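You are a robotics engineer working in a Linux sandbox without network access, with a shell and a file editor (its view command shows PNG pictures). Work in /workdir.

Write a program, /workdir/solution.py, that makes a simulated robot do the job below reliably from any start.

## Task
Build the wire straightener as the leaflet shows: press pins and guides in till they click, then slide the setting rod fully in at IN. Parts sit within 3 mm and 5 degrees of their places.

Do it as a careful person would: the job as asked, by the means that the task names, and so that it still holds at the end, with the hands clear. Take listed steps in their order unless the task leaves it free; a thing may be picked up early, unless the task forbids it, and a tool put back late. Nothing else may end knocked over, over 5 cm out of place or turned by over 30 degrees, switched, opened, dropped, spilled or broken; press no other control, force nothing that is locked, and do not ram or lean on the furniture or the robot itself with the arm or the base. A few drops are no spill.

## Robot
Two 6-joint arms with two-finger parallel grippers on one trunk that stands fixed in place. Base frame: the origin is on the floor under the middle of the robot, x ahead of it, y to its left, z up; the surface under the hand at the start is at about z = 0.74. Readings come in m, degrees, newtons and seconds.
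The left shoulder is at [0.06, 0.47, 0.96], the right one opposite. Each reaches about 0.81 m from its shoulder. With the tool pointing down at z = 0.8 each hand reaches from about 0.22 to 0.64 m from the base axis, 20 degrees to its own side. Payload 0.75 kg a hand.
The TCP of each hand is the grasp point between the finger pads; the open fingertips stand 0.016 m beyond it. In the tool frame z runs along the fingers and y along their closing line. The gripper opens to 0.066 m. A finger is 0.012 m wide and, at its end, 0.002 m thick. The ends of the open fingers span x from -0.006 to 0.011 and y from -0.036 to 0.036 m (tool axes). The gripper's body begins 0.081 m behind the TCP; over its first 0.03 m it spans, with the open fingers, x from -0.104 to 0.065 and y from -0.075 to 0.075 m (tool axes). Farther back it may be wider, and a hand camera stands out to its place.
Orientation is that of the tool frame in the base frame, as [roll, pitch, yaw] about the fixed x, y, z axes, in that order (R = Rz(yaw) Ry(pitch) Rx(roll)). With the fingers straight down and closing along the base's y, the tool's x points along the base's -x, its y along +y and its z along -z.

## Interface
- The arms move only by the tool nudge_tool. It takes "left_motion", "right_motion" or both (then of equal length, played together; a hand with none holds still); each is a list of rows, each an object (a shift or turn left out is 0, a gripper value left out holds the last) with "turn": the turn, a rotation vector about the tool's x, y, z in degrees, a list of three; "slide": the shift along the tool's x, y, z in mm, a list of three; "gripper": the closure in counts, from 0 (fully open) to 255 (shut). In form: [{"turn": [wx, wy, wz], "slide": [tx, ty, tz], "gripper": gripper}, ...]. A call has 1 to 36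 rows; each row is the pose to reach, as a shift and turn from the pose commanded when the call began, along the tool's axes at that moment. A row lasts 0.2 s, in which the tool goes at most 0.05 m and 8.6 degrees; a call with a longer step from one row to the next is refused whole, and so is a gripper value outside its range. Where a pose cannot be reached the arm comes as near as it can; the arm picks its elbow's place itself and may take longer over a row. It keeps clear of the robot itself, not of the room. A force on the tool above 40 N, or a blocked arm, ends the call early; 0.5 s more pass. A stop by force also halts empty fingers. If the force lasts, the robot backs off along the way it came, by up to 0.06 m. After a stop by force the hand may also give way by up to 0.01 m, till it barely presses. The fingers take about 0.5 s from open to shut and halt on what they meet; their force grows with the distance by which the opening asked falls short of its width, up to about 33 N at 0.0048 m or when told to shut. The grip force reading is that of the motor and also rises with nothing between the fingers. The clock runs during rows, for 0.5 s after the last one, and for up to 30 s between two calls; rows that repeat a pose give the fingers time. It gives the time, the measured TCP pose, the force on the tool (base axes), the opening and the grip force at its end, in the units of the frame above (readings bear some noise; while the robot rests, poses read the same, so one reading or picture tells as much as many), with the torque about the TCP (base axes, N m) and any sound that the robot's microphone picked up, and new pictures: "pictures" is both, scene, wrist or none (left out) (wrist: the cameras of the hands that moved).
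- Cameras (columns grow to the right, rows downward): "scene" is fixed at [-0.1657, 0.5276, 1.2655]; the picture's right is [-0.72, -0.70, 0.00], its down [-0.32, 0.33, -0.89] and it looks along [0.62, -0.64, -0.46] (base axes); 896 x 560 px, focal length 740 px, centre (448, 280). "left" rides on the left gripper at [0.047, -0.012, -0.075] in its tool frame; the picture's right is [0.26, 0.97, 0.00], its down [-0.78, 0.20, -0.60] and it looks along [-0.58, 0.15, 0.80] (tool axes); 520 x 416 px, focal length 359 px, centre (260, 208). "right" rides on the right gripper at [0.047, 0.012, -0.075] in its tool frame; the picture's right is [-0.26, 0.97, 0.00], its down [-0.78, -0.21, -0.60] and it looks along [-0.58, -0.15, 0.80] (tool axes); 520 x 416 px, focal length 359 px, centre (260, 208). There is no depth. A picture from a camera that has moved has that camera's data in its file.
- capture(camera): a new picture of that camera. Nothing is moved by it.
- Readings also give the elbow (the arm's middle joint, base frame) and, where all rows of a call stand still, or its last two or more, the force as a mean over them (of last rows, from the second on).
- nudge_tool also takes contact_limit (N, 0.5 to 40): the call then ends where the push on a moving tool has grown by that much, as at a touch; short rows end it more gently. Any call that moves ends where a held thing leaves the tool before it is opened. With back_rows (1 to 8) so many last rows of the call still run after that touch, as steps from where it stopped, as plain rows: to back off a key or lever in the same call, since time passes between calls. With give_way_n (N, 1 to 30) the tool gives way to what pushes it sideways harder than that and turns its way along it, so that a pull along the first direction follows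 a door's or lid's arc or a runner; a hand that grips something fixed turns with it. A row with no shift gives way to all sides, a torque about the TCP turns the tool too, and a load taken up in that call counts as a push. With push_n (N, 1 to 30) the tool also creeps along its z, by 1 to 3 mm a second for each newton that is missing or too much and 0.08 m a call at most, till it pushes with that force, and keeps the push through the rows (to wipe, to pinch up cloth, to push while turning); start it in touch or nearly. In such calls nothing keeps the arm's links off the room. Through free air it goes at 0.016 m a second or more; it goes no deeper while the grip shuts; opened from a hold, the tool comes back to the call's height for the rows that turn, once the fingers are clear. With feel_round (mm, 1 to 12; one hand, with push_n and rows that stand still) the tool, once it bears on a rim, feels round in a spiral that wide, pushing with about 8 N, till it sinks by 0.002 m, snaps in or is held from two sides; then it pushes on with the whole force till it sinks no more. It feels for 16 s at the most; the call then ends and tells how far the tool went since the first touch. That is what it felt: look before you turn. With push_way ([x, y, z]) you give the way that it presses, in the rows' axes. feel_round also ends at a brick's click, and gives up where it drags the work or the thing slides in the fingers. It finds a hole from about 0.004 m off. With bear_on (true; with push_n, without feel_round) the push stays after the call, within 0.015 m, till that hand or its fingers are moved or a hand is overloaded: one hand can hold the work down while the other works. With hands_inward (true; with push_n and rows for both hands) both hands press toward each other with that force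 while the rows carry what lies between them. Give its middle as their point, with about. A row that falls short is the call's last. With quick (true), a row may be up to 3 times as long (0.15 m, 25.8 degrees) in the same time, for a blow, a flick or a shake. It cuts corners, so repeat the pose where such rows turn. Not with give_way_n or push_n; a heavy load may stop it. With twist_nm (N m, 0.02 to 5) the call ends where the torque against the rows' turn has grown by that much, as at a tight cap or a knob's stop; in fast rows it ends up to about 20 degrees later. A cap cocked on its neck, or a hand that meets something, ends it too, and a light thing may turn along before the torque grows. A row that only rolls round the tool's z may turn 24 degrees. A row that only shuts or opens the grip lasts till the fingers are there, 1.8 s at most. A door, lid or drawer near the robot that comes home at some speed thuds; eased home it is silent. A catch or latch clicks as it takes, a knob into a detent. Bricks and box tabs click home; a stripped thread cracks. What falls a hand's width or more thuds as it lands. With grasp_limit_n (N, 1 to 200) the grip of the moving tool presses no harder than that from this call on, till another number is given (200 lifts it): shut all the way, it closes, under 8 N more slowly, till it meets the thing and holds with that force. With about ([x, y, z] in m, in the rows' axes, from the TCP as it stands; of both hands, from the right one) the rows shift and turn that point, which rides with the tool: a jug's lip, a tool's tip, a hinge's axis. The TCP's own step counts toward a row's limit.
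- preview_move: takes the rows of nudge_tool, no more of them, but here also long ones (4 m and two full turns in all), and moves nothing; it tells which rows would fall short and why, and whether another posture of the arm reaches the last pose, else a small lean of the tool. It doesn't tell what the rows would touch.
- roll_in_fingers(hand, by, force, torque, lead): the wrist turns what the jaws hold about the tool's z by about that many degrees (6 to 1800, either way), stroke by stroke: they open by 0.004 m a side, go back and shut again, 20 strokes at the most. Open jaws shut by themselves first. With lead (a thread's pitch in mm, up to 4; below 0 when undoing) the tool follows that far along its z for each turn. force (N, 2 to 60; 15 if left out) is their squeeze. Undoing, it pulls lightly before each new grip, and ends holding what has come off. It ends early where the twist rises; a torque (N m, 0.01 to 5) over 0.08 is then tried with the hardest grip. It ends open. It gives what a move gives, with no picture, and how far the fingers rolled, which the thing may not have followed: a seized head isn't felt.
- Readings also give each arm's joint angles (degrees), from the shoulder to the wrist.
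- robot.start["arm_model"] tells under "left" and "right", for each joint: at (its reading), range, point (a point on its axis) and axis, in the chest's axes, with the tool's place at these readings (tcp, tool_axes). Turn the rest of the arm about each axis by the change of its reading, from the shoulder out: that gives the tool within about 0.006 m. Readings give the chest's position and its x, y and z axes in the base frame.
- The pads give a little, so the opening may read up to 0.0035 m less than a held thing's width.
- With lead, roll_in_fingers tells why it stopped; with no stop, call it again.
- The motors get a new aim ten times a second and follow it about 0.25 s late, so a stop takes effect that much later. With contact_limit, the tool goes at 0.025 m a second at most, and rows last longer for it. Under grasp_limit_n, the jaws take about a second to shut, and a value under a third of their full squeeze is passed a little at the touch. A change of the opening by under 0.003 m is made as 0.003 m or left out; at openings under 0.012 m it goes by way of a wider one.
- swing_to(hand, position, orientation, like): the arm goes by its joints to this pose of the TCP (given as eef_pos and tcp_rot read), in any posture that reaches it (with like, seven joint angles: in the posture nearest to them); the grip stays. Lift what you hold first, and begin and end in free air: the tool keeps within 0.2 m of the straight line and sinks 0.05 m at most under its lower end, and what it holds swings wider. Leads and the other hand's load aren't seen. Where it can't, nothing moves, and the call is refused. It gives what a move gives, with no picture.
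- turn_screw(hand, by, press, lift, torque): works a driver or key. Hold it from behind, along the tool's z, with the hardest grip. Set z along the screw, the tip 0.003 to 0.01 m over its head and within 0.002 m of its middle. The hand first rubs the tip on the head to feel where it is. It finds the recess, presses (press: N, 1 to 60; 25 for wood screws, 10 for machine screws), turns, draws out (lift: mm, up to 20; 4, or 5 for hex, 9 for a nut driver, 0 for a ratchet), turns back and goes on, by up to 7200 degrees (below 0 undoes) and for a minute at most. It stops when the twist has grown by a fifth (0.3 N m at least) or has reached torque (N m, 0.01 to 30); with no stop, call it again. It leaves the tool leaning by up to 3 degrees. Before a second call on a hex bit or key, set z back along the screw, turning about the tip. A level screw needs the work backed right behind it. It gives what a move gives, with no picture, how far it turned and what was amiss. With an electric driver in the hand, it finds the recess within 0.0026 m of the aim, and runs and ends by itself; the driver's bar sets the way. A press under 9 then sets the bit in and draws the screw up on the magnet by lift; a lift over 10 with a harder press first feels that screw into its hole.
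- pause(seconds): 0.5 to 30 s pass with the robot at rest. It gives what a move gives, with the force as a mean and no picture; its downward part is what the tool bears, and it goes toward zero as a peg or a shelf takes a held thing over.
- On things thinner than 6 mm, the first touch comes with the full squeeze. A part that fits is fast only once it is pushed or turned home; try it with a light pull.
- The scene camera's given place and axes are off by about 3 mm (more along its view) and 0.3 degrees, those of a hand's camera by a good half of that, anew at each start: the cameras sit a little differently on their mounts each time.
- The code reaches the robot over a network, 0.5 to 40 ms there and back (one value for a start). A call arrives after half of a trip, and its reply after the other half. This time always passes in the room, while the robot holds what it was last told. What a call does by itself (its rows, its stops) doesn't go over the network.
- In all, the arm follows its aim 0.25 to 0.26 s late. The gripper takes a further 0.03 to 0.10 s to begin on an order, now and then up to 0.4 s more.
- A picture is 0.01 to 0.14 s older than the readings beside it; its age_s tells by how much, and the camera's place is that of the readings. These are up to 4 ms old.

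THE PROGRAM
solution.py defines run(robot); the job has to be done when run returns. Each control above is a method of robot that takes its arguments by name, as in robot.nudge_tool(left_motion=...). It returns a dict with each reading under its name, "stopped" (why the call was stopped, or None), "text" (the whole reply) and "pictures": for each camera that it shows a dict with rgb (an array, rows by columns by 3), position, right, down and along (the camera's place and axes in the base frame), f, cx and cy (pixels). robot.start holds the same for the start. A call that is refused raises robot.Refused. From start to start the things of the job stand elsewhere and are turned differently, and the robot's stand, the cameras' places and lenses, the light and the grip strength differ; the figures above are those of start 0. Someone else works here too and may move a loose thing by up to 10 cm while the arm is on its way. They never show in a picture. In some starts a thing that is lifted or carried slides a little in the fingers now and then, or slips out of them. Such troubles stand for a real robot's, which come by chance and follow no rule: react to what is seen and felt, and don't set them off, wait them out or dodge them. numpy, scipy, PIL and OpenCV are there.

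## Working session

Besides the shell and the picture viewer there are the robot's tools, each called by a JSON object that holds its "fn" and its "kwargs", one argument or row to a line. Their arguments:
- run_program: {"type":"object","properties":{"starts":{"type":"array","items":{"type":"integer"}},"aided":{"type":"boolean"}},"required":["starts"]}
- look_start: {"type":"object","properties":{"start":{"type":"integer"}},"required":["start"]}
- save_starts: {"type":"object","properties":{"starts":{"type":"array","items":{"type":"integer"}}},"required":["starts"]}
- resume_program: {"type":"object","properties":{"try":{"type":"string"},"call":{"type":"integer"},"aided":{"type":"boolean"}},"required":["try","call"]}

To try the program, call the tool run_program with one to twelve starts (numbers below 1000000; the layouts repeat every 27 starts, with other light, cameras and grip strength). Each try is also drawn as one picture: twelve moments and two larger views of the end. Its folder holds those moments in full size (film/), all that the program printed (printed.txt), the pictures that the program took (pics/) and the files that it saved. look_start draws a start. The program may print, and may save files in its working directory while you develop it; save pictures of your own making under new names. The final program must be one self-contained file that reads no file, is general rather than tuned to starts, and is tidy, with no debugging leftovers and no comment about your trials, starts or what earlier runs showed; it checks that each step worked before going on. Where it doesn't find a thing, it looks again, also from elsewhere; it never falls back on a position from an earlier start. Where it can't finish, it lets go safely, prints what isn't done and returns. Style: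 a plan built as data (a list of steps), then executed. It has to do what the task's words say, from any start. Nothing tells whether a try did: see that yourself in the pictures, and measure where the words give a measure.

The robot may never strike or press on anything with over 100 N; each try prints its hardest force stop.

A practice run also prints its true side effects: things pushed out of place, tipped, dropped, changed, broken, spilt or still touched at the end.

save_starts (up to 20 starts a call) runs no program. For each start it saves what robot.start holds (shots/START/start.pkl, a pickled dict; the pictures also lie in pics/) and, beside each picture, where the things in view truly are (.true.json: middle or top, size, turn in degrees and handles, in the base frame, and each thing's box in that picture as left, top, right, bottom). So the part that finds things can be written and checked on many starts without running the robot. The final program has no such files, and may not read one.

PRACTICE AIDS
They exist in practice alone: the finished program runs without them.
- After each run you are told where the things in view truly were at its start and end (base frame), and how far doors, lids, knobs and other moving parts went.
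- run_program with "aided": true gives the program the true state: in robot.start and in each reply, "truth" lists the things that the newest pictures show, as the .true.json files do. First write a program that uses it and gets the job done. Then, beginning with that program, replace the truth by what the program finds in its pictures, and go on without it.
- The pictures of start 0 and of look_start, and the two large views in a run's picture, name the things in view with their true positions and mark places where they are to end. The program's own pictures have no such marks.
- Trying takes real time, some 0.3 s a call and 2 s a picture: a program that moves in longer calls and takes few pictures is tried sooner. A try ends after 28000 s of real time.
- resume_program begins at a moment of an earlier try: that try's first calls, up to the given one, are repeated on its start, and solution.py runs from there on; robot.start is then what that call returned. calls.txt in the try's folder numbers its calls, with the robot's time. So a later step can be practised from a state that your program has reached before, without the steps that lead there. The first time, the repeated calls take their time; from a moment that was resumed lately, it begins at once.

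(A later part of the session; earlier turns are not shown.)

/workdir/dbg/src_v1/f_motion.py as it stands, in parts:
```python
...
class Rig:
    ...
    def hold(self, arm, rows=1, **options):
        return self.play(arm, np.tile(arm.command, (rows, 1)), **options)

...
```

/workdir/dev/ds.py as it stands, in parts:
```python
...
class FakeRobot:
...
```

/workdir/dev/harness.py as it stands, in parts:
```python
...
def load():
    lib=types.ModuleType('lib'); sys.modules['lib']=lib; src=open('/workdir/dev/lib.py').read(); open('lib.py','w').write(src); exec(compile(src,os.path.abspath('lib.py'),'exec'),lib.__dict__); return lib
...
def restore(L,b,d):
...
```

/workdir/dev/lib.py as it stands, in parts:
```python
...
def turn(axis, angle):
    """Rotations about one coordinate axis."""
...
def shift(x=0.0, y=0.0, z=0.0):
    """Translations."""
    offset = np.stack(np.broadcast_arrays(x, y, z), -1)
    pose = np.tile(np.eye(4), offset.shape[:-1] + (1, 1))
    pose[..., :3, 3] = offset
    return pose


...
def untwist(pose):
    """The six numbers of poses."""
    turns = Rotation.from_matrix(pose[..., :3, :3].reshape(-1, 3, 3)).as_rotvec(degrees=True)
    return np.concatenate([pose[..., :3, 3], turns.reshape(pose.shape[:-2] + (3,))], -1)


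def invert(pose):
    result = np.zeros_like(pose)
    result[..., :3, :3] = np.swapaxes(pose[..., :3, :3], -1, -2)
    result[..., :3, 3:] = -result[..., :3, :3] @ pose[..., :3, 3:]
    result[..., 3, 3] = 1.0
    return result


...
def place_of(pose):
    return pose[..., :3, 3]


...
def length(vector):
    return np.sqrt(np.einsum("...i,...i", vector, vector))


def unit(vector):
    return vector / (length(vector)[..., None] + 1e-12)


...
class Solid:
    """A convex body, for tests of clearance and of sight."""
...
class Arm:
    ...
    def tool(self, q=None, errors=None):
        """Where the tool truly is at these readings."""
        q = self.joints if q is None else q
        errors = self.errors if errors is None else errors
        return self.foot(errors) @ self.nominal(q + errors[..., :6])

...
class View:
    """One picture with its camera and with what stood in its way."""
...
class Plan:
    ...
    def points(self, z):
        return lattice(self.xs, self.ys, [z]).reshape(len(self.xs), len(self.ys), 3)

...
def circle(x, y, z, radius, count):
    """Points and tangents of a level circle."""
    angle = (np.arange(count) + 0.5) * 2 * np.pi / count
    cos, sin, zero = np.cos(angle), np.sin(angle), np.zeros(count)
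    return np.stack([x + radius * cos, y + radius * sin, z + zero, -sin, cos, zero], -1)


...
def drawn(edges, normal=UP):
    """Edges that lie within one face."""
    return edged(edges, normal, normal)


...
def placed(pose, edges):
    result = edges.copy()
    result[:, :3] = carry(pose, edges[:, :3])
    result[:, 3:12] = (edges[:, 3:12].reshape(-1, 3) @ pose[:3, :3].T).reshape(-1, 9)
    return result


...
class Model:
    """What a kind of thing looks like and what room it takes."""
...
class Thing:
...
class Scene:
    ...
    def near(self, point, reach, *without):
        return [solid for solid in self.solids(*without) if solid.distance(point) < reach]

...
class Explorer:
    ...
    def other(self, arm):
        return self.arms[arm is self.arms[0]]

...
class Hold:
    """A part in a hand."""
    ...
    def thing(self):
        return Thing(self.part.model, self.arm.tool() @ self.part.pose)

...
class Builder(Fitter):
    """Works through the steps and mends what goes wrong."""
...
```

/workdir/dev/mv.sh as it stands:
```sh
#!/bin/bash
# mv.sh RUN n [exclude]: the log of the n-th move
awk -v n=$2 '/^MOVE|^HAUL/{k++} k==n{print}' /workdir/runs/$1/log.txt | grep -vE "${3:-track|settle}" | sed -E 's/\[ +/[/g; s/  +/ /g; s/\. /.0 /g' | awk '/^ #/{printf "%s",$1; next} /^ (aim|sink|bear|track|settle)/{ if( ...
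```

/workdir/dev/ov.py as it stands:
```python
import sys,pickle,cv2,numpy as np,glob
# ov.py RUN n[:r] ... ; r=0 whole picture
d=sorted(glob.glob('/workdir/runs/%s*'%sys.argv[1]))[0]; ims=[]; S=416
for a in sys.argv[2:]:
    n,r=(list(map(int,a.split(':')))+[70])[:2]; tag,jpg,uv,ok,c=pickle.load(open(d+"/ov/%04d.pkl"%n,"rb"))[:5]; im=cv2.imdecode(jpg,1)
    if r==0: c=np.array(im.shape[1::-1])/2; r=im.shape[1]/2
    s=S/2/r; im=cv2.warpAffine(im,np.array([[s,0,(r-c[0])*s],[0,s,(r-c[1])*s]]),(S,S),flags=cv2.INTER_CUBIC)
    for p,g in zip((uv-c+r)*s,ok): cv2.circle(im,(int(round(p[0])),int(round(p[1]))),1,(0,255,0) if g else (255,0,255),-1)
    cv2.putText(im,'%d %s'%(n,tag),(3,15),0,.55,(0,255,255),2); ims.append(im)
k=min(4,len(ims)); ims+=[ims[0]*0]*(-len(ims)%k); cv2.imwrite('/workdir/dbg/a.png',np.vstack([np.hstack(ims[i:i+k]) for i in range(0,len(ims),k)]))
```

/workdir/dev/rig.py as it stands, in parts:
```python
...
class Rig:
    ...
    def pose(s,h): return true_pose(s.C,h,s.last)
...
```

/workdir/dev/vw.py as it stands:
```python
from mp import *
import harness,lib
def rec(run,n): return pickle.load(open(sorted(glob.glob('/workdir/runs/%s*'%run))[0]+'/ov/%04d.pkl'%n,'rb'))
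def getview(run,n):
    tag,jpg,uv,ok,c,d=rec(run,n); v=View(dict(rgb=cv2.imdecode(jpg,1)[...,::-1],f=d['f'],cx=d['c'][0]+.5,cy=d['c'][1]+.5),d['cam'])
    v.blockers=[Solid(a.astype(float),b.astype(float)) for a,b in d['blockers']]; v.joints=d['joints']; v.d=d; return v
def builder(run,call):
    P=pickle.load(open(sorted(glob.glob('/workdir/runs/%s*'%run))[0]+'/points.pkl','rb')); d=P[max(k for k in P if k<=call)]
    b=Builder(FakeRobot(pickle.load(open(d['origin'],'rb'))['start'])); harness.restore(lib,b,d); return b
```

```bash
cd /workdir; dev/mv.sh 023_start109 31 "search|track|settle|aim|sink" 260; dev/mv.sh 023_start109 32 "search|track|settle|aim|sink" 260;  dev/mv.sh 023_start109 33 "search|track|settle|aim|sink" 260; grep -h "^  cross" runs/02[23]*/log.txt | grep -E "[0-9]$" | awk '{print $(NF-1)}' | sort -n | awk '{a[NR]=$1} END{print NR,a[1],a[int(NR*.02)],a[int(NR*.05)],a[int(NR*.1)],a[int(NR*.25)],a[int(NR*.5)]}'
```

```text
MOVE guide right [506.0 -281.5 769.6] [342.8 -148.8 753.4] worth 17.1 tilt 1 t 1817 
 refit guide [-1.4 -1.3 0.6] 0.77 84 #241
 gripped 17.4 of 17.6 from 33.6 [-0.0 -0.4 0.8] 
 gauge [-0.2 0.1 0.8 -0.2 0.1 0.1] 0.78 0.78 63 #242
 gauge [0.4 0.2 -1.0 0.1 0.2 -0.3] 0.82 0.82 63 #243
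 refit guide [0.4 0.4 -0.1] 0.78 84 #244
POINT c1026 t1855 ('guide', 15) done 15 


MOVE guide left [342.7 -147.5 753.5] final worth 12.1 tilt 50 t 1855 
 refit guide [0.3 -1.5 0.2] 0.78 41 #245
 gripped 11.7 of 12.0 from 28.0 [1.0 -0.8 0.5] 
 gauge [3.7 0.4 -2.2 -0.1 -0.6 0.6] 0.80 0.80 37 #246
 gauge [0.2 -0.1 -0.0 -0.0 0.7 0.3] 0.79 0.79 37 #247
 bed [0.6 -0.4 1.0 0.4 -0.2 -0.2] 0.56 186 #248
 post across 0.88 shown 0.95 at 180 room 44 of 216 
 gauge [-0.5 0.2 1.0 0.0 -0.1 0.1] 0.80 0.80 38 #249
 cross 0.00 [69 97 105 115 128 139 140 137 134 128 93] [-0.5 -0.8 1.3] 0.81 38 0.66 81 #250
 bed [0.4 -0.4 1.3 0.0 -0.2 0.3] 0.59 179 #251
 bed [-0.4 1.7 -0.2 0.0 0.1 -0.5] 0.64 372 #252
 ENTRY [-4.6 3.1 -11.1] [-2.7 1.9 -13.5] [-2.6 0.2 -12.1] 
 LANDED guide [-0.0 0.3 -2.1] tilt 50 
 gauge [-0.6 0.2 1.1 0.1 -0.1 -0.0 ] 0.70 0.70 37 #253
 cross 0.00 [78 109 115 117 118 123 121 111 107 106 78] [-1.1 1.0 -0.1] 0.69 38 0.55 67 #254
 bed [-0.4 0.3 0.8 0.5 -0.6 -0.6] 0.60 147 #255
 bed [-0.2 1.5 -0.6 0.1 0.2 0.1] 0.62 354 #256
 ENTRY [-1.8 2.9 2.3] [-0.0 0.7 2.1] [-0.3 1.0 1.6] 
 bear 2 [0.2 -0.9 -4.0 ] [-6.0, 1.7, 4.5] | 2 [0.0 -0.8 -6.4] [-5.1, 2.1, 5.1]
 SUNK 6.4 of 6.5 
 bed [0.7 -0.4 0.9 0.5 -0.4 0.2] 0.62 261 #257
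 bed [-0.6 1.7 -0.4 -0.0 0.0 -0.2] 0.63 358 #258
 CHECK guide [1.5 0.7 0.6] 0.67 133 2 #259#260
POINT c1069 t1918 ('guide', 15) done 15 
 bed [-0.5 0.3 0.2 0.1 0.1 -0.0 ] 0.68 388 #261
 bear 4 [0.9 -2.1 -2.2] [-8.3, 6.6, 10.4] | 8 [1.3 -2.4 -2.5] [-8.2, 6.8, 14.1] | 12 [1.6 -2.4 -2.7] [3.4, -4.0, 18.4]
 [heard: snap] 
 bear 16 [1.2 -1.4 -3.8] [-5.1, 4.0, 21.4]
 PRESSED 3.8 of 1.5 1 
POINT c1093 t1946 ('guide', 16) done 16 


MOVE guide right [613.5 -188.3 753.9] final worth 16.1 tilt 33 t 1946 
 refit guide [-2.4 -0.0 -0.8] 0.64 51 #262
 gripped 17.4 of 17.6 from 33.6 [-0.1 -0.4 0.1] 
 gauge [-1.6 -0.2 2.5 0.3 -0.6 0.2] 0.57 0.57 67 #263
 gauge [-0.2 -0.3 1.4 0.3 -1.3 0.5] 0.69 0.69 61 #264
 bed [-0.9 0.8 0.2 -0.5 0.2 -0.2] 0.75 93 #265
 post across 0.90 shown 0.80 at 230 room 45 of 115 
 gauge [0.5 0.1 -0.9 -0.1 -1.0 0.5] 0.75 0.75 61 #266
 cross -9.00 [98 136 142 140 132 130 126 114 101 94 69] [2.9 -1.4 3.2] 0.98 14 0.45 77 #267
 bed [0.1 0.1 -0.0 -0.5 0.2 0.0 ] 0.71 94 #268
 ENTRY [2.1 1.6 -4.8] [2.1 1.6 -4.8] 
 LANDED guide [-1.1 0.1 -3.3] tilt 22 
 bear 2 [-1.0 0.5 -3.9] [-8.7, -9.2, 9.1] | 5 [-1.1 0.7 -3.9] [-5.4, -5.3, 13.4] | 8 [-0.9 0.8 -3.9] [-3.1, -4.0, 16.0]
 SUNK 3.9 of 6.5 
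 bed [0.1 -0.3 0.2 -0.2 -0.1 0.1] 0.67 97 #269
 bed [-0.3 -1.1 0.6 0.7 -0.3 -0.0 ] 0.69 252 #270
 CHECK guide [-1.0 0.9 176.3] 0.34 92 2 #271#272
SETBACK Missing [464.8 -67.2 764.0 ] 
 refind bed [-0.5 0.5 -0.3 0.1 0.1 0.0 ] 0.64 1851 
 bed [0.2 -0.0 -0.4 0.2 -0.0 -0.0 ] 0.67 610 #273
 bed [0.1 0.3 0.0 0.0 0.2 -0.2] 0.65 632 #274
 bed [0.3 -1.0 0.8 0.2 -0.1 -0.2] 0.67 605 #275
 CHECK guide [-5.8 0.5 179.1] 0.35 86 3 #276#277#278
 ASTRAY [-7.3 0.5 163.4] 0.54 79 
REVIEW missing [0, 0, 0, 0, 0] bed [536.4 -35.3 762.0 ] -155.77 
POINT c1139 t2038 ('guide', 16) done 16 

408 0.38 0.53 0.56 0.59 0.67 0.72
```

```bash
cd /workdir; python dev/ov.py 023_start109 262:60 263:70 264:70 266:70 267:50 271:60 272:50 276:50 277:50 278:50
```

```text
(no output)
```

View /workdir/dbg/a.png

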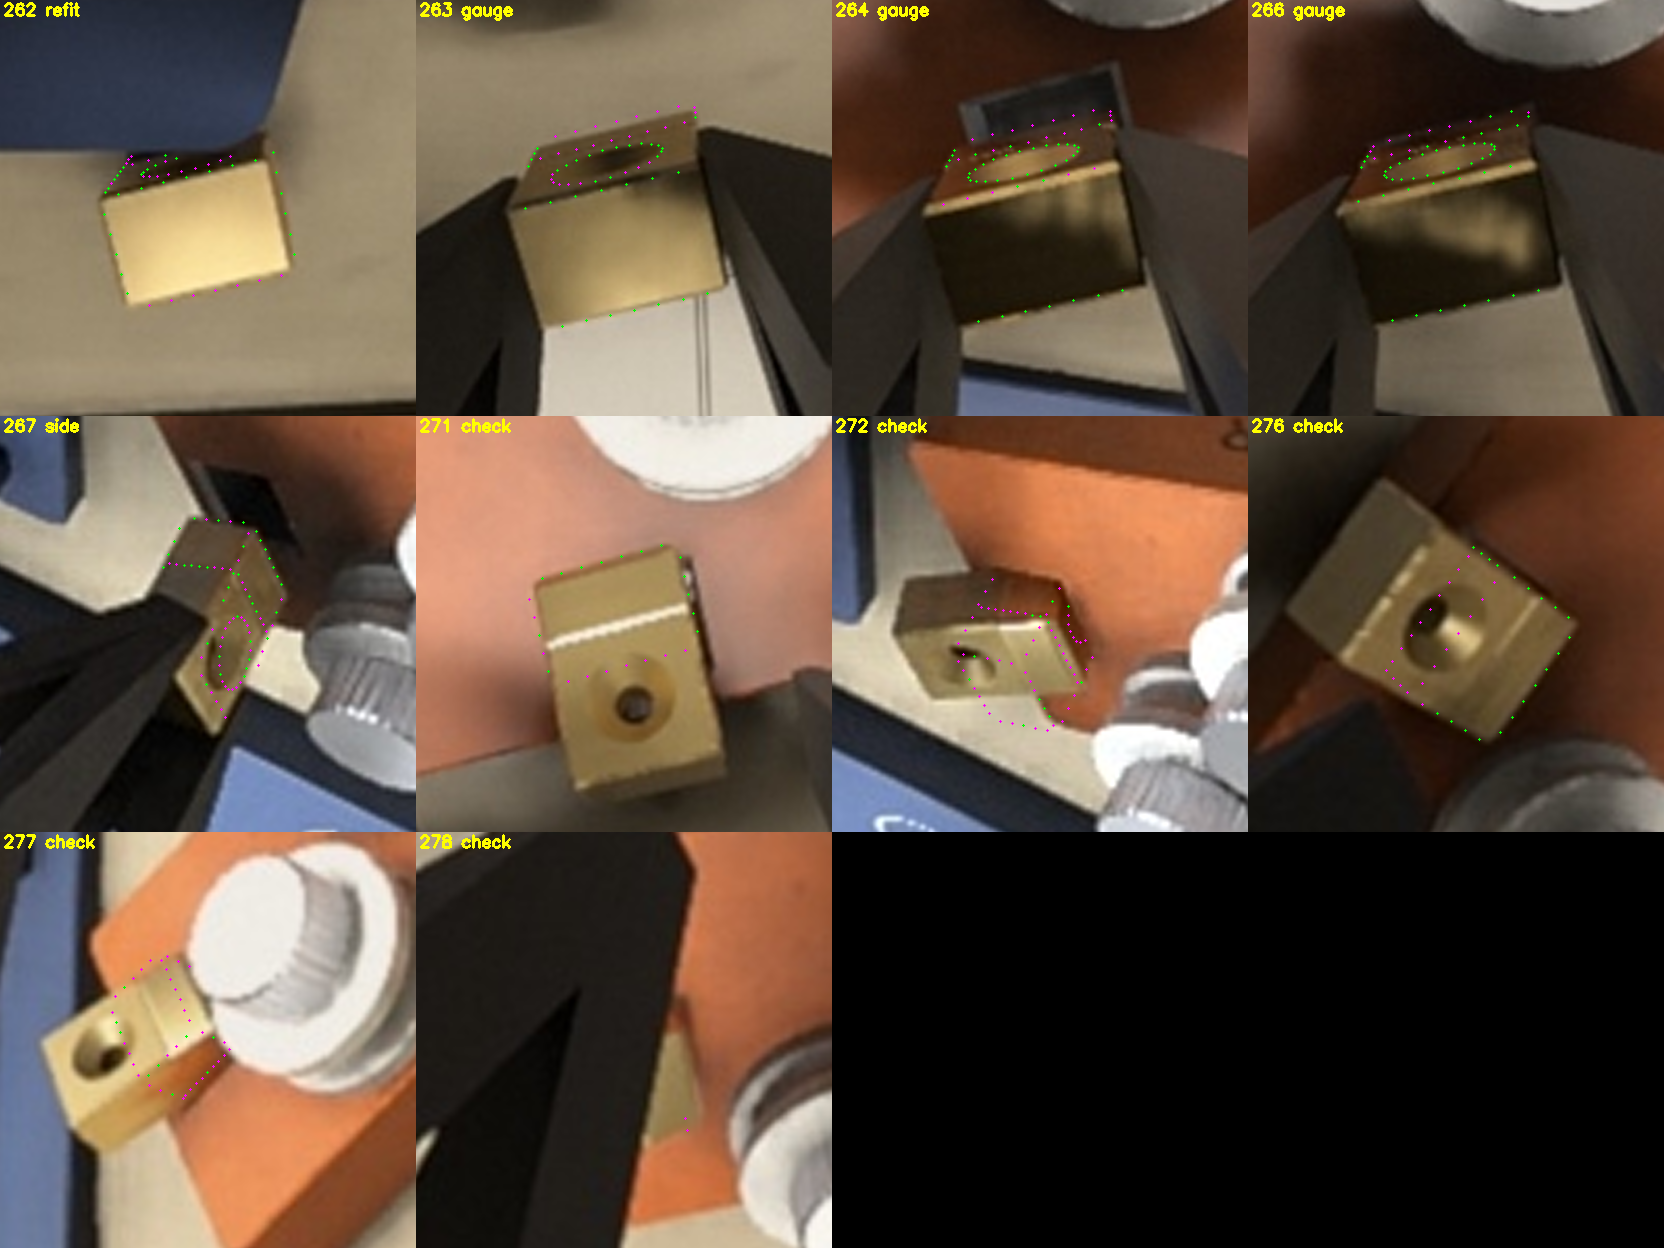

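```bash
cd /workdir; sed -n 1321,1338p runs/023_start109/log.txt | grep -E "search|REVIEW|weed"; for f in runs/02[0-3]*/log.txt; do awk -v f=$f '/^MOVE/{g=($2=="guide")} g&&/SUNK/{s=$2; getline a; while(a!~/CHECK|POINT|LANDED|SETBACK/){if((getline a)<=0)break}; gsub(/ +/," ",a); print s, substr(a,1,44), substr(f,6,12)}' $f; done | sort -n | awk '$1<5.7' ; for f in runs/02[0-3]*/log.txt; do awk '/^MOVE/{g=($2=="guide")} g&&/SUNK/{print $2}' $f; done | wc -l; for f in runs/02[0-3]*/log.txt; do awk '/^MOVE/{g=($2=="guide")} g&&/^  cross/{print $2,$(NF-3),$(NF-2),$(NF-1),$NF}' $f; done | sort -k4 -n | head -24 | tr '\n' ';'
```

```text
   search [441.8 -75.2 750. ] 0.70 guide 0.37 307
   search [441.8 -60.2 750. ] 0.70 guide 0.51 360
   search [447.8 -57.2 772. ] 0.70 guide 0.56 456
REVIEW missing [0, 0, 0, 0, 0] bed [536.4 -35.3 762. ] -155.77
1.1  LANDED guide [-0.7 -0.2 -1.5] tilt 58 021_start13/
3.9  CHECK guide [ -1. 0.9 176.3] 0.34 92 2 023_start109
48
0.00 0.82 14 0.28 53;3.00 0.83 16 0.28 63;0.00 0.83 14 0.29 60;0.00 0.84 14 0.29 64;0.00 0.81 17 0.30 69;0.00 0.91 14 0.33 65;0.00 0.87 14 0.34 56;-3.00 0.90 14 0.35 65;0.00 0.85 15 0.40 62;-9.00 0.98 14 0.45 77;0.00 0.82 66 0.45 88;0.00 0.90 15 0.47 41;0.00 0.81 37 0.50 32;0.00 0.83 66 0.50 85;0.00 0.64 39 0.55 32;0.00 0.69 38 0.55 67;0.00 0.81 66 0.55 85;0.00 0.78 66 0.56 93;0.00 0.80 66 0.56 92;0.00 0.83 66 0.56 91;0.00 0.73 38 0.57 63;0.00 0.77 59 0.57 94;0.00 0.83 66 0.57 90;0.00 0.87 60 0.57 74;
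```

```bash
cd /workdir; grep -nE "^MOVE|^HAUL" runs/023_start118/log.txt | grep -n "guide" | cut -c1-100; python dev/ov.py 023_start118 240:60 241:70 242:70 243:70 244:70 245:60 246:70 247:70 248:70 249:50 253:50 257:50
```

```text
19:998:MOVE guide right [ 528.9 -206.9  769.6] [470.8 -64.1 749. ] worth 13.8 tilt 47 t 1192
20:1018:MOVE guide left [469.8 -66.1 749.1] final worth 11.2 tilt 50 t 1230
22:1107:MOVE guide left [624.8 114.  761.2] final worth 9.3 tilt 34 t 1369
23:1205:MOVE guide right [ 632.7 -159.8  746.1] [470.8 -64.1 746. ] worth 10.3 tilt 30 t 1482
24:1226:MOVE guide left [470.  -63.3 746.6] final worth 11.5 tilt 38 t 1521
28:1488:MOVE guide left [607.7 206.6 762.4] [490.8 245.9 769.4] worth 16.6 tilt 29 t 1816
29:1510:MOVE guide left [490.8 249.  769.7] final worth 15.5 tilt 20 t 1856
```

View /workdir/dbg/a.png

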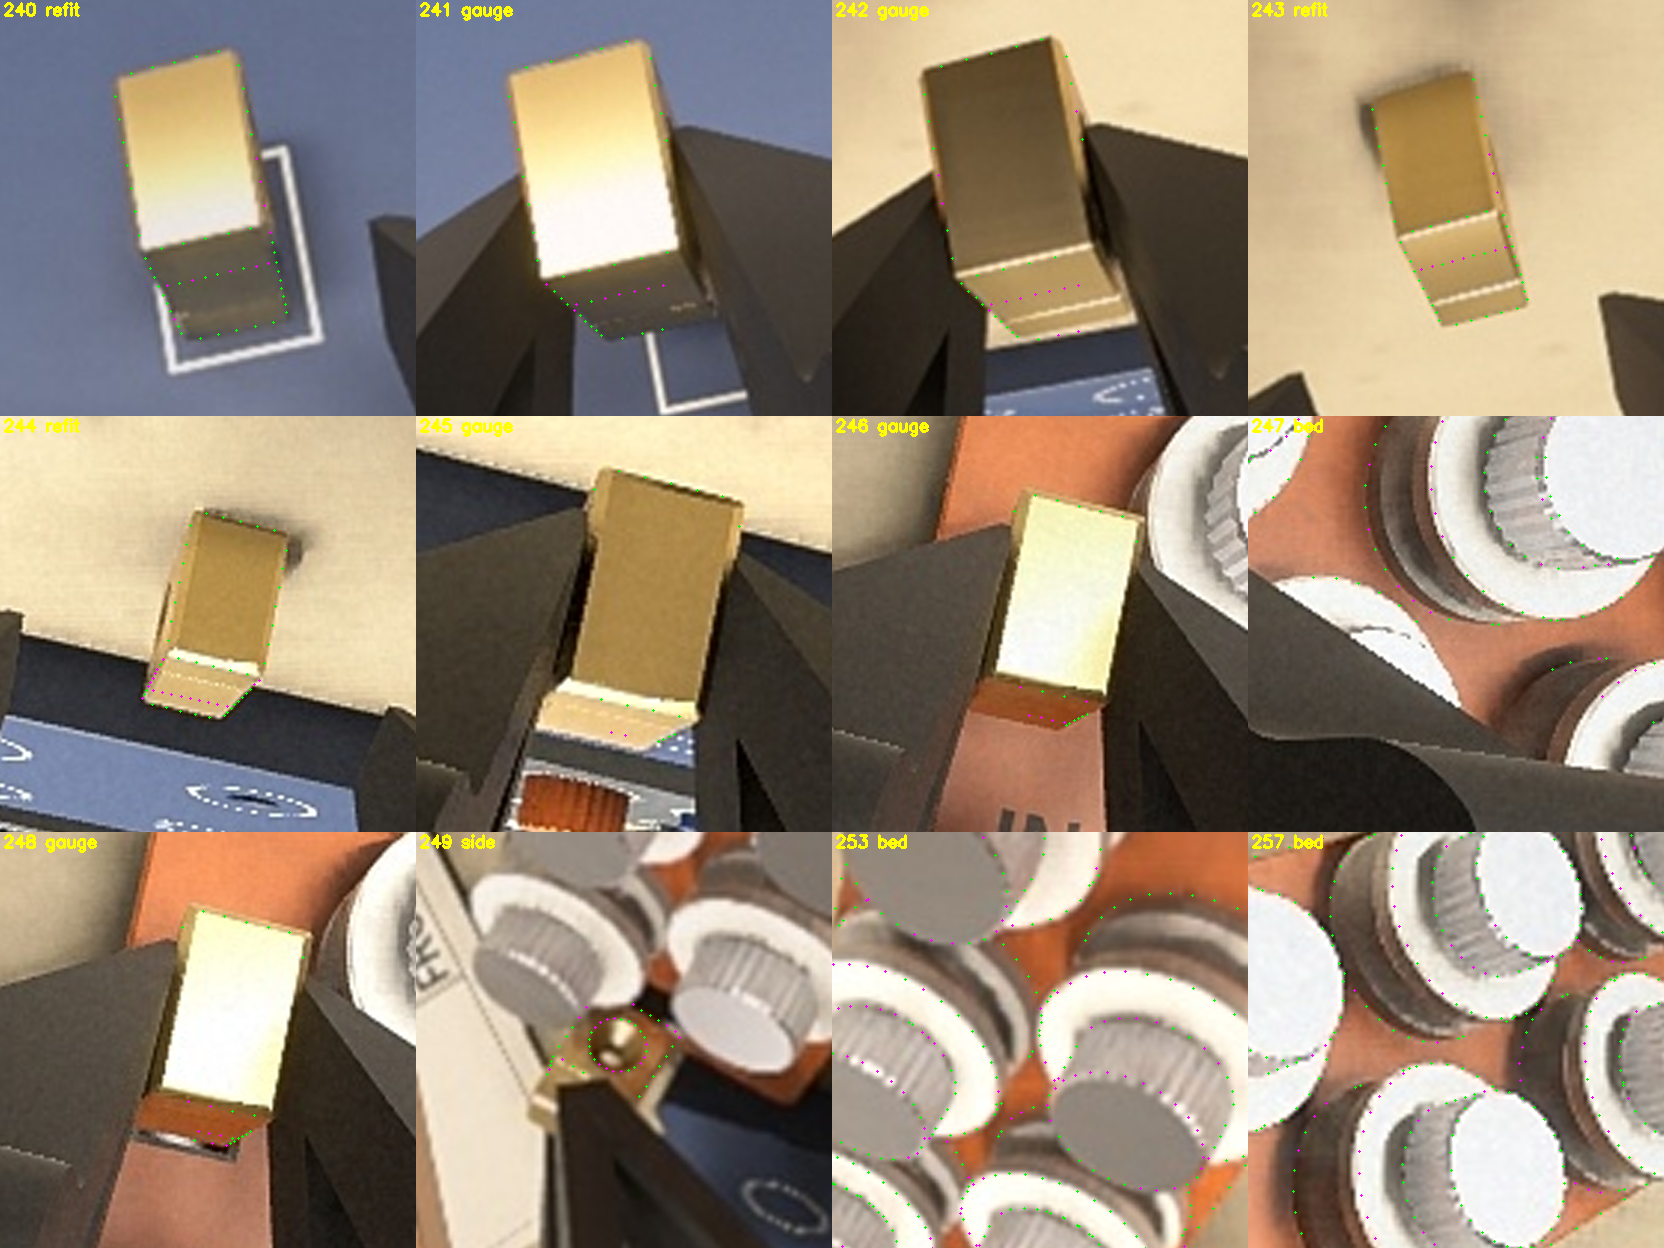

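```bash
cd /workdir/dev; export OMP_NUM_THREADS=1 OPENBLAS_NUM_THREADS=1; cat > fl.py <<'E'
from vw import *
import re
HOLE=Model('h',GUIDE.solids,np.vstack([placed(WIRE_HOLE @ turn(Y, 90 * side), drawn(circle(0, 0, 6, 5.5, 24))) for side in (1, -1)]))
for f in sorted(glob.glob('/workdir/runs/02[0-3]*/log.txt')):
    run=f.split('/')[3]; L=open(f).read().split('\n'); g=False
    for i,l in enumerate(L):
        if l.startswith('MOVE'): g=l.split()[1]=='guide'
        if g and l.startswith('  cross'):
            m=next(re.search(r'#(\d+)',x) for x in L[i+1:i+4] if '#' in x); n=int(m.group(1))
            try: tag,*_,d=pickle.load(open('/workdir/runs/%s/ov/%04d.pkl'%(run,n),'rb'))
            except FileNotFoundError: continue
            tag,jpg,uv,ok,c,d=pickle.load(open('/workdir/runs/%s/ov/%04d.pkl'%(run,n),'rb')); v=View(dict(rgb=cv2.imdecode(jpg,1)[...,::-1],f=d['f'],cx=d['c'][0]+.5,cy=d['c'][1]+.5),d['cam']); v.blockers=[Solid(a.astype(float),b.astype(float)) for a,b in d['blockers']]
            P=d['pose']; sp=(1,1,1,1,1,1)
            a=fit(GUIDE,P,[v],sp,draws=100); b=fit(GUIDE,P@turn(X,180),[v],sp,draws=100)
            ha=fit(HOLE,a.pose,[v],(.3,)*6); hb=fit(HOLE,b.pose,[v],(.3,)*6)
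            print(run,n,'ray %.2f'%abs(unit(v.eye-place_of(P))@P[:3,0]),'as is %.2f %d flipped %.2f %d  dm %.1f | hole %.2f %d / %.2f %d'%(a.support,a.count,b.support,b.count,b.merit-a.merit,ha.support,ha.count,hb.support,hb.count))
E
python fl.py > ../dbg/fl.txt; wc -l ../dbg/fl.txt; sort -k13 -n -r ../dbg/fl.txt | head -30
```

```text
86 ../dbg/fl.txt
021_start25 305 ray 0.92 as is 0.17 63 flipped 0.47 64  dm 2.4 | hole 0.18 24 / 0.40 24
021_start25 302 ray 0.90 as is 0.27 59 flipped 0.52 62  dm 2.0 | hole 0.44 24 / 0.51 24
021_start25 311 ray 0.94 as is 0.21 64 flipped 0.43 73  dm 1.9 | hole 0.20 24 / 0.42 24
021_start25 314 ray 0.92 as is 0.32 72 flipped 0.54 72  dm 1.8 | hole 0.37 24 / 0.60 24
021_start25 296 ray 0.92 as is 0.27 66 flipped 0.42 72  dm 1.3 | hole 0.31 24 / 0.60 24
021_start25 299 ray 0.92 as is 0.32 67 flipped 0.37 72  dm 0.5 | hole 0.52 19 / 0.55 24
021_start25 293 ray 0.92 as is 0.26 62 flipped 0.32 72  dm 0.5 | hole 0.32 24 / 0.52 24
023_start110 331 ray 0.67 as is 0.23 67 flipped 0.27 72  dm 0.3 | hole 0.00 0 / 0.00 0
022_start18 258 ray 0.36 as is 0.65 86 flipped 0.65 83  dm -0.1 | hole 0.40 24 / 0.49 24
021_start25 317 ray 0.91 as is 0.32 76 flipped 0.31 75  dm -0.1 | hole 0.37 24 / 0.24 24
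022_start24 242 ray 0.92 as is 0.46 35 flipped 0.40 52  dm -0.2 | hole 0.00 0 / 0.18 20
022_start31 281 ray 0.24 as is 0.52 92 flipped 0.50 87  dm -0.3 | hole 0.37 24 / 0.30 24
023_start118 287 ray 0.45 as is 0.53 85 flipped 0.49 78  dm -0.4 | hole 0.65 24 / 0.25 24
023_start116 243 ray 0.39 as is 0.54 66 flipped 0.49 74  dm -0.4 | hole 0.00 0 / 0.28 18
021_start4 286 ray 0.10 as is 0.75 48 flipped 0.69 48  dm -0.4 | hole 0.00 0 / 0.00 0
023_start118 295 ray 0.45 as is 0.57 91 flipped 0.52 84  dm -0.5 | hole 0.65 24 / 0.33 24
022_start19 261 ray 0.21 as is 0.59 65 flipped 0.52 68  dm -0.5 | hole 0.42 7 / 0.36 15
021_start25 290 ray 0.92 as is 0.37 65 flipped 0.30 62  dm -0.5 | hole 0.43 20 / 0.43 24
023_start118 307 ray 0.44 as is 0.51 84 flipped 0.45 78  dm -0.6 | hole 0.55 24 / 0.07 24
023_start109 254 ray 0.19 as is 0.59 80 flipped 0.52 87  dm -0.6 | hole 0.63 13 / 0.50 24
023_start108 263 ray 0.89 as is 0.64 98 flipped 0.58 92  dm -0.6 | hole 0.76 24 / 0.24 24
021_start25 337 ray 0.69 as is 0.61 82 flipped 0.54 85  dm -0.6 | hole 0.69 24 / 0.24 24
023_start118 339 ray 0.92 as is 0.65 40 flipped 0.51 53  dm -0.7 | hole 0.00 0 / 0.36 22
023_start113 226 ray 0.38 as is 0.67 67 flipped 0.58 72  dm -0.7 | hole 0.47 8 / 0.32 15
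022_start22 252 ray 0.89 as is 0.40 58 flipped 0.31 58  dm -0.7 | hole 0.00 0 / 0.05 19
021_start25 333 ray 0.70 as is 0.64 91 flipped 0.59 82  dm -0.7 | hole 0.69 24 / 0.17 24
023_start125 286 ray 0.58 as is 0.68 78 flipped 0.58 78  dm -0.8 | hole 0.64 24 / 0.43 24
023_start118 343 ray 0.91 as is 0.46 45 flipped 0.34 52  dm -0.8 | hole 0.00 0 / 0.08 18
023_start118 291 ray 0.45 as is 0.59 91 flipped 0.51 84  dm -0.8 | hole 0.58 24 / 0.25 24
023_start118 283 ray 0.45 as is 0.57 91 flipped 0.49 85  dm -0.8 | hole 0.76 24 / 0.19 24
```

```bash
cd /workdir; grep 023_start118 dbg/fl.txt; dev/mv.sh 023_start118 20 "search|track|settle|aim|sink" 260; python dev/ov.py 023_start118 249:70 252:70 255:70 256:70 258:70 259:70 260:70 261:70
```

```text
023_start118 249 ray 0.90 as is 0.46 67 flipped 0.33 68  dm -1.1 | hole 0.60 24 / 0.26 24
023_start118 279 ray 0.43 as is 0.63 93 flipped 0.48 86  dm -1.5 | hole 0.89 24 / 0.27 24
023_start118 283 ray 0.45 as is 0.57 91 flipped 0.49 85  dm -0.8 | hole 0.76 24 / 0.19 24
023_start118 287 ray 0.45 as is 0.53 85 flipped 0.49 78  dm -0.4 | hole 0.65 24 / 0.25 24
023_start118 291 ray 0.45 as is 0.59 91 flipped 0.51 84  dm -0.8 | hole 0.58 24 / 0.25 24
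023_start118 295 ray 0.45 as is 0.57 91 flipped 0.52 84  dm -0.5 | hole 0.65 24 / 0.33 24
023_start118 299 ray 0.43 as is 0.54 92 flipped 0.44 85  dm -1.0 | hole 0.74 24 / 0.29 24
023_start118 303 ray 0.43 as is 0.57 93 flipped 0.46 86  dm -1.1 | hole 0.72 24 / 0.04 24
023_start118 307 ray 0.44 as is 0.51 84 flipped 0.45 78  dm -0.6 | hole 0.55 24 / 0.07 24
023_start118 311 ray 0.42 as is 0.57 87 flipped 0.45 79  dm -1.2 | hole 0.86 24 / 0.13 24
023_start118 315 ray 0.44 as is 0.53 93 flipped 0.42 88  dm -1.0 | hole 0.65 24 / 0.15 24
023_start118 339 ray 0.92 as is 0.65 40 flipped 0.51 53  dm -0.7 | hole 0.00 0 / 0.36 22
023_start118 343 ray 0.91 as is 0.46 45 flipped 0.34 52  dm -0.8 | hole 0.00 0 / 0.08 18
023_start118 347 ray 0.91 as is 0.47 45 flipped 0.32 52  dm -1.0 | hole 0.00 0 / 0.05 20

MOVE guide left [469.8 -66.1 749.1] final worth 11.2 tilt 50 t 1230 
 refit guide [-0.1 2.1 0.8] 0.70 58 #244
 gripped 11.2 of 12.0 from 28.0 [1.3 0.4 0.2] 
 gauge [-0.6 -0.2 1.1 0.0 -0.1 -0.1] 0.98 0.98 13 #245
 gauge [-1.1 -0.0 1.7 -0.1 -0.2 -0.2] 0.68 0.68 24 #246
 bed [-0.0 0.2 -0.1 0.0 0.2 0.4] 0.71 222 #247
 post across 0.94 shown 0.70 at 290 room 45 of 55 
 gauge [-0.2 0.2 0.5 -0.2 -0.4 -0.2] 0.69 0.69 24 #248
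 cross -3.00 [76 108 121 134 139 135 132 135 135 131 97] [-2.2 -1.9 -3.6] 0.79 24 0.64 48 #249
 bed [0.3 -0.1 0.2 0.1 0.1 0.0 ] 0.75 193 #250
 bed [0.5 -0.5 0.0 0.0 0.1 -0.4] 0.69 546 #251
 ENTRY [-0.1 -0.7 -1.6] [1.8 0.8 1.8] [0.1 -0.3 2.3] 
 LANDED guide [-2.6 1.8 -7.5] tilt 44 
 SUNK 7.5 of 6.5 
 bed [0.0 -0.3 -0.2 -0.0 0.2 -0.3] 0.71 372 #252
 bed [0.2 -0.1 -0.3 0.2 0.1 -0.1] 0.68 550 #253
 CHECK guide [0.1 0.2 1.9] 0.46 87 2 #254#255
SETBACK Missing [622.6 115.4 765.1] 
 refind bed [-0.2 0.4 0.1 0.2 0.1 0.1] 0.72 1723 
 bed [-0.0 -0.4 0.1 0.3 -0.0 -0.1] 0.74 577 #256
 bed [-0.2 0.1 0.5 0.2 0.2 0.2] 0.75 567 #257
 bed [-0.1 0.1 0.2 0.3 0.0 -0.2] 0.71 582 #258
 CHECK guide [-5.0 0.2 1.9] 0.33 157 3 #259#260#261
 ASTRAY [-6.9 1.2 18.3] 0.40 137 
REVIEW missing [0, 0, 0, 0, 0] bed [586.9 44.8 762.0 ] -117.03 
POINT c794 t1322 ('guide', 15) done 15 
```

View /workdir/dbg/a.png

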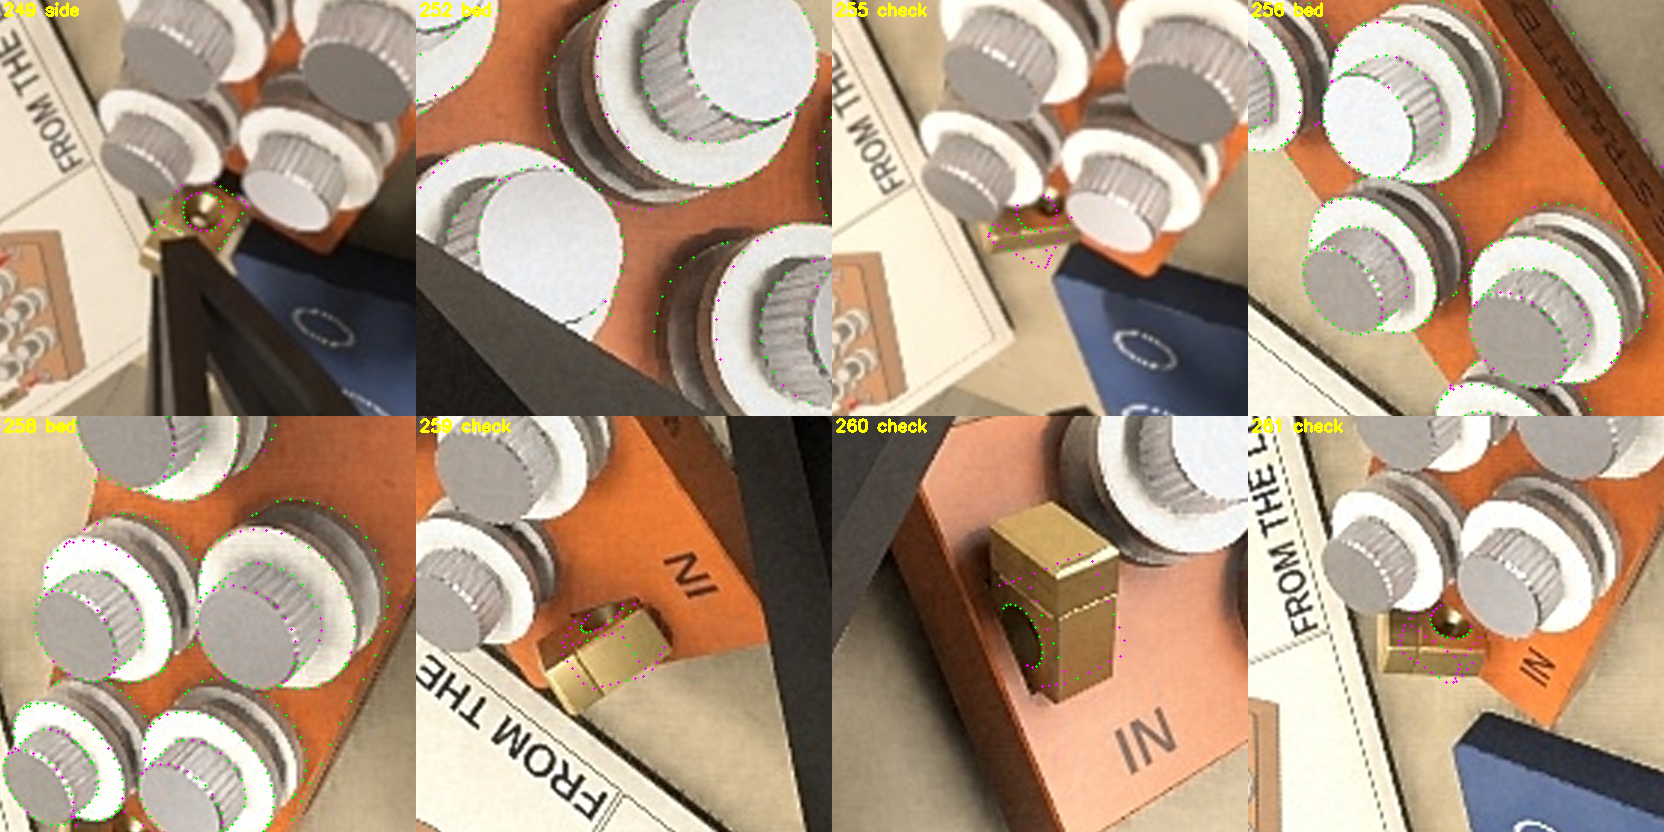

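```bash
cd /workdir/dev; export OMP_NUM_THREADS=1 OPENBLAS_NUM_THREADS=1; cat > fl.py <<'E'
from vw import *
import re
def gv(run,n):
    tag,jpg,uv,ok,c,d=pickle.load(open('/workdir/runs/%s/ov/%04d.pkl'%(run,n),'rb')); v=View(dict(rgb=cv2.imdecode(jpg,1)[...,::-1],f=d['f'],cx=d['c'][0]+.5,cy=d['c'][1]+.5),d['cam']); v.blockers=[Solid(a.astype(float),b.astype(float)) for a,b in d['blockers']]; v.d=d; return v
def cases(pat='02[0-3]*'):
  for f in sorted(glob.glob('/workdir/runs/%s/log.txt'%pat)):
    run=f.split('/')[3]; L=open(f).read().split('\n'); g=False; call=0
    for i,l in enumerate(L):
        if l.startswith('MOVE'): g=l.split()[1]=='guide'
        if l.startswith('POINT'): call=int(l.split()[1][1:])
        if g and l.startswith('  cross'):
            m=next(re.search(r'#(\d+)',x) for x in L[i+1:i+4] if '#' in x); n=int(m.group(1))
            P=pickle.load(open('/workdir/runs/%s/points.pkl'%run,'rb')); d=P[call]
            b=Builder(FakeRobot(pickle.load(open(d['origin'],'rb'))['start'])); harness.restore(lib,b,d)
            own,side=gv(run,n-1),gv(run,n); arm=b.arms[own.d['hand']=='right']; arm.joints=own.d['joints']
            own.tint=b.tints[arm]; side.tint=b.tints[b.other(arm) if side.d['hand'] else None]
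            b.scene.loose=[t for t in b.scene.loose if t.model is not GUIDE or length(t.place-b.scene.bed.place)>110]
            b.hold=Hold(arm,Thing(GUIDE,invert(arm.tool())@own.d['pose']),12)
            yield run,n,b,own,side
if __name__=='__main__':
  for run,n,b,own,side in cases():
    P=b.hold.thing.pose; tool=b.hold.arm.tool(); others=b.scene.near(place_of(P),200.); sp=(1.5,1.5,1.5,.8,2,.8)
    a=fit(GUIDE,P,[side],sp,others,tool,600); f=fit(GUIDE,P@turn(X,180),[side],sp,others,tool,600)
    print(run,n,'ray %.2f'%abs(unit(side.eye-place_of(P))@P[:3,0]),'as is %.2f %d off %.1f flipped %.2f %d off %.1f dm %.1f'%(a.support,a.count,length(place_of(a.pose-P)),f.support,f.count,length(place_of(f.pose-P)),f.merit-a.merit),flush=True)
E
python fl.py > ../dbg/fl.txt; wc -l ../dbg/fl.txt; sort -k17 -n -r ../dbg/fl.txt | head -24
```

```text
86 ../dbg/fl.txt
021_start25 308 ray 0.90 as is 0.31 65 off 3.0 flipped 0.68 52 off 1.8 dm 2.7
021_start25 290 ray 0.92 as is 0.29 69 off 2.5 flipped 0.63 61 off 3.9 dm 2.7
021_start25 296 ray 0.91 as is 0.28 59 off 1.7 flipped 0.64 51 off 1.6 dm 2.6
021_start25 305 ray 0.92 as is 0.25 52 off 1.8 flipped 0.62 46 off 3.0 dm 2.5
021_start25 299 ray 0.92 as is 0.28 53 off 1.1 flipped 0.64 46 off 1.9 dm 2.5
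021_start25 302 ray 0.91 as is 0.30 60 off 1.8 flipped 0.61 50 off 0.7 dm 2.2
021_start25 314 ray 0.92 as is 0.32 63 off 1.2 flipped 0.62 51 off 3.6 dm 2.1
021_start25 311 ray 0.92 as is 0.29 52 off 1.6 flipped 0.60 46 off 2.2 dm 2.1
021_start25 293 ray 0.92 as is 0.30 57 off 1.4 flipped 0.57 46 off 2.6 dm 1.8
021_start25 317 ray 0.92 as is 0.49 46 off 2.5 flipped 0.57 40 off 2.3 dm 0.4
023_start110 331 ray 0.68 as is 0.46 33 off 4.3 flipped 0.49 40 off 4.1 dm 0.3
023_start118 249 ray 0.91 as is 0.60 47 off 6.0 flipped 0.60 53 off 1.5 dm 0.1
022_start19 261 ray 0.21 as is 0.52 67 off 1.2 flipped 0.54 67 off 1.4 dm 0.1
022_start24 242 ray 0.91 as is 0.58 31 off 1.2 flipped 0.52 47 off 2.0 dm -0.0
023_start118 287 ray 0.44 as is 0.51 83 off 1.2 flipped 0.49 79 off 1.3 dm -0.2
022_start18 258 ray 0.35 as is 0.65 70 off 2.5 flipped 0.63 67 off 2.1 dm -0.2
021_start25 337 ray 0.70 as is 0.60 67 off 1.8 flipped 0.60 59 off 5.8 dm -0.2
023_start118 295 ray 0.45 as is 0.55 91 off 2.0 flipped 0.52 83 off 2.0 dm -0.3
023_start116 243 ray 0.40 as is 0.56 66 off 0.7 flipped 0.50 74 off 0.8 dm -0.4
022_start31 281 ray 0.27 as is 0.53 91 off 1.5 flipped 0.49 87 off 1.3 dm -0.4
023_start118 315 ray 0.43 as is 0.48 93 off 4.1 flipped 0.43 87 off 4.7 dm -0.5
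023_start113 226 ray 0.40 as is 0.64 67 off 2.0 flipped 0.57 72 off 2.0 dm -0.5
023_start109 254 ray 0.20 as is 0.61 70 off 1.5 flipped 0.52 84 off 2.1 dm -0.5
023_start109 250 ray 0.21 as is 0.61 80 off 1.2 flipped 0.54 88 off 0.7 dm -0.5
```

```bash
cd /workdir/dev; export OMP_NUM_THREADS=1 OPENBLAS_NUM_THREADS=1; cat > fl2.py <<'E'
from fl import *
ims=[]
for run,n,b,own,side in cases('023_start109'):
    if n!=267: continue
    hold=b.hold; P=hold.thing.pose; tool=hold.arm.tool(); others=b.scene.near(place_of(P),200.); sp=(1.5,1.5,1.5,.8,2,.8)
    print('in tool',untwist(hold.part.pose))
    pivot=tool@shift(*hold.part.place)
    for a in range(-30,31,5):
        T=pivot@turn(Y,a)@invert(pivot)@P
        o=fit(GUIDE,T,[own],(1.5,.6,2,.6,.1,.6),(),tool,60); s=fit(GUIDE,T,[side],(2,2,2,.8,.1,.8),others,tool,600)
        print(a,'%.2f %d | %.2f %d'%(o.support,o.count,s.support,s.count),place_of(s.pose-o.pose))
    s=fit(GUIDE,P,[side],(3,3,3,8,10,8),others,tool,4000); print(s.support,s.count,untwist(invert(pivot)@s.pose@invert(P)@pivot))
    ims=[ov2(side,GUIDE,P,50,5,others),ov2(side,GUIDE,s.pose,50,5,others),ov2(own,GUIDE,P,70,500/140)]
    cv2.imwrite('../dbg/a.png',np.hstack([i[:495,:495,::-1] for i in ims]))
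E
python fl2.py
```

```text
in tool [  0.23  -0.55  20.32  -1.7  167.51   0.86]
-30 0.39 58 | 0.30 103 [ 7.25  2.04 -4.79]
-25 0.97 14 | 0.31 93 [ 3.32  0.98 -0.22]
-20 0.97 14 | 0.38 97 [ 5.5   5.13 -3.05]
-15 0.95 13 | 0.43 95 [ 4.93  4.26 -1.07]
-10 0.97 13 | 0.45 82 [ 3.56 -0.6   3.96]
-5 0.98 14 | 0.51 76 [ 1.39 -1.34  3.68]
0 0.77 61 | 0.56 75 [ 0.04 -2.58  2.02]
5 0.70 63 | 0.47 73 [ 0.13 -2.5   5.68]
10 0.52 63 | 0.40 74 [ 1.75 -2.83  7.66]
15 0.51 65 | 0.41 73 [-0.37 -1.85  4.63]
20 0.41 65 | 0.35 61 [-3.05 -2.26  6.68]
25 0.42 65 | 0.38 67 [ 0.53 -1.66  9.25]
30 0.48 58 | 0.32 61 [1.89 1.58 3.76]
0.5588013157769257 75 [-0.79  2.96 -2.31  3.5   0.94  0.97]
```

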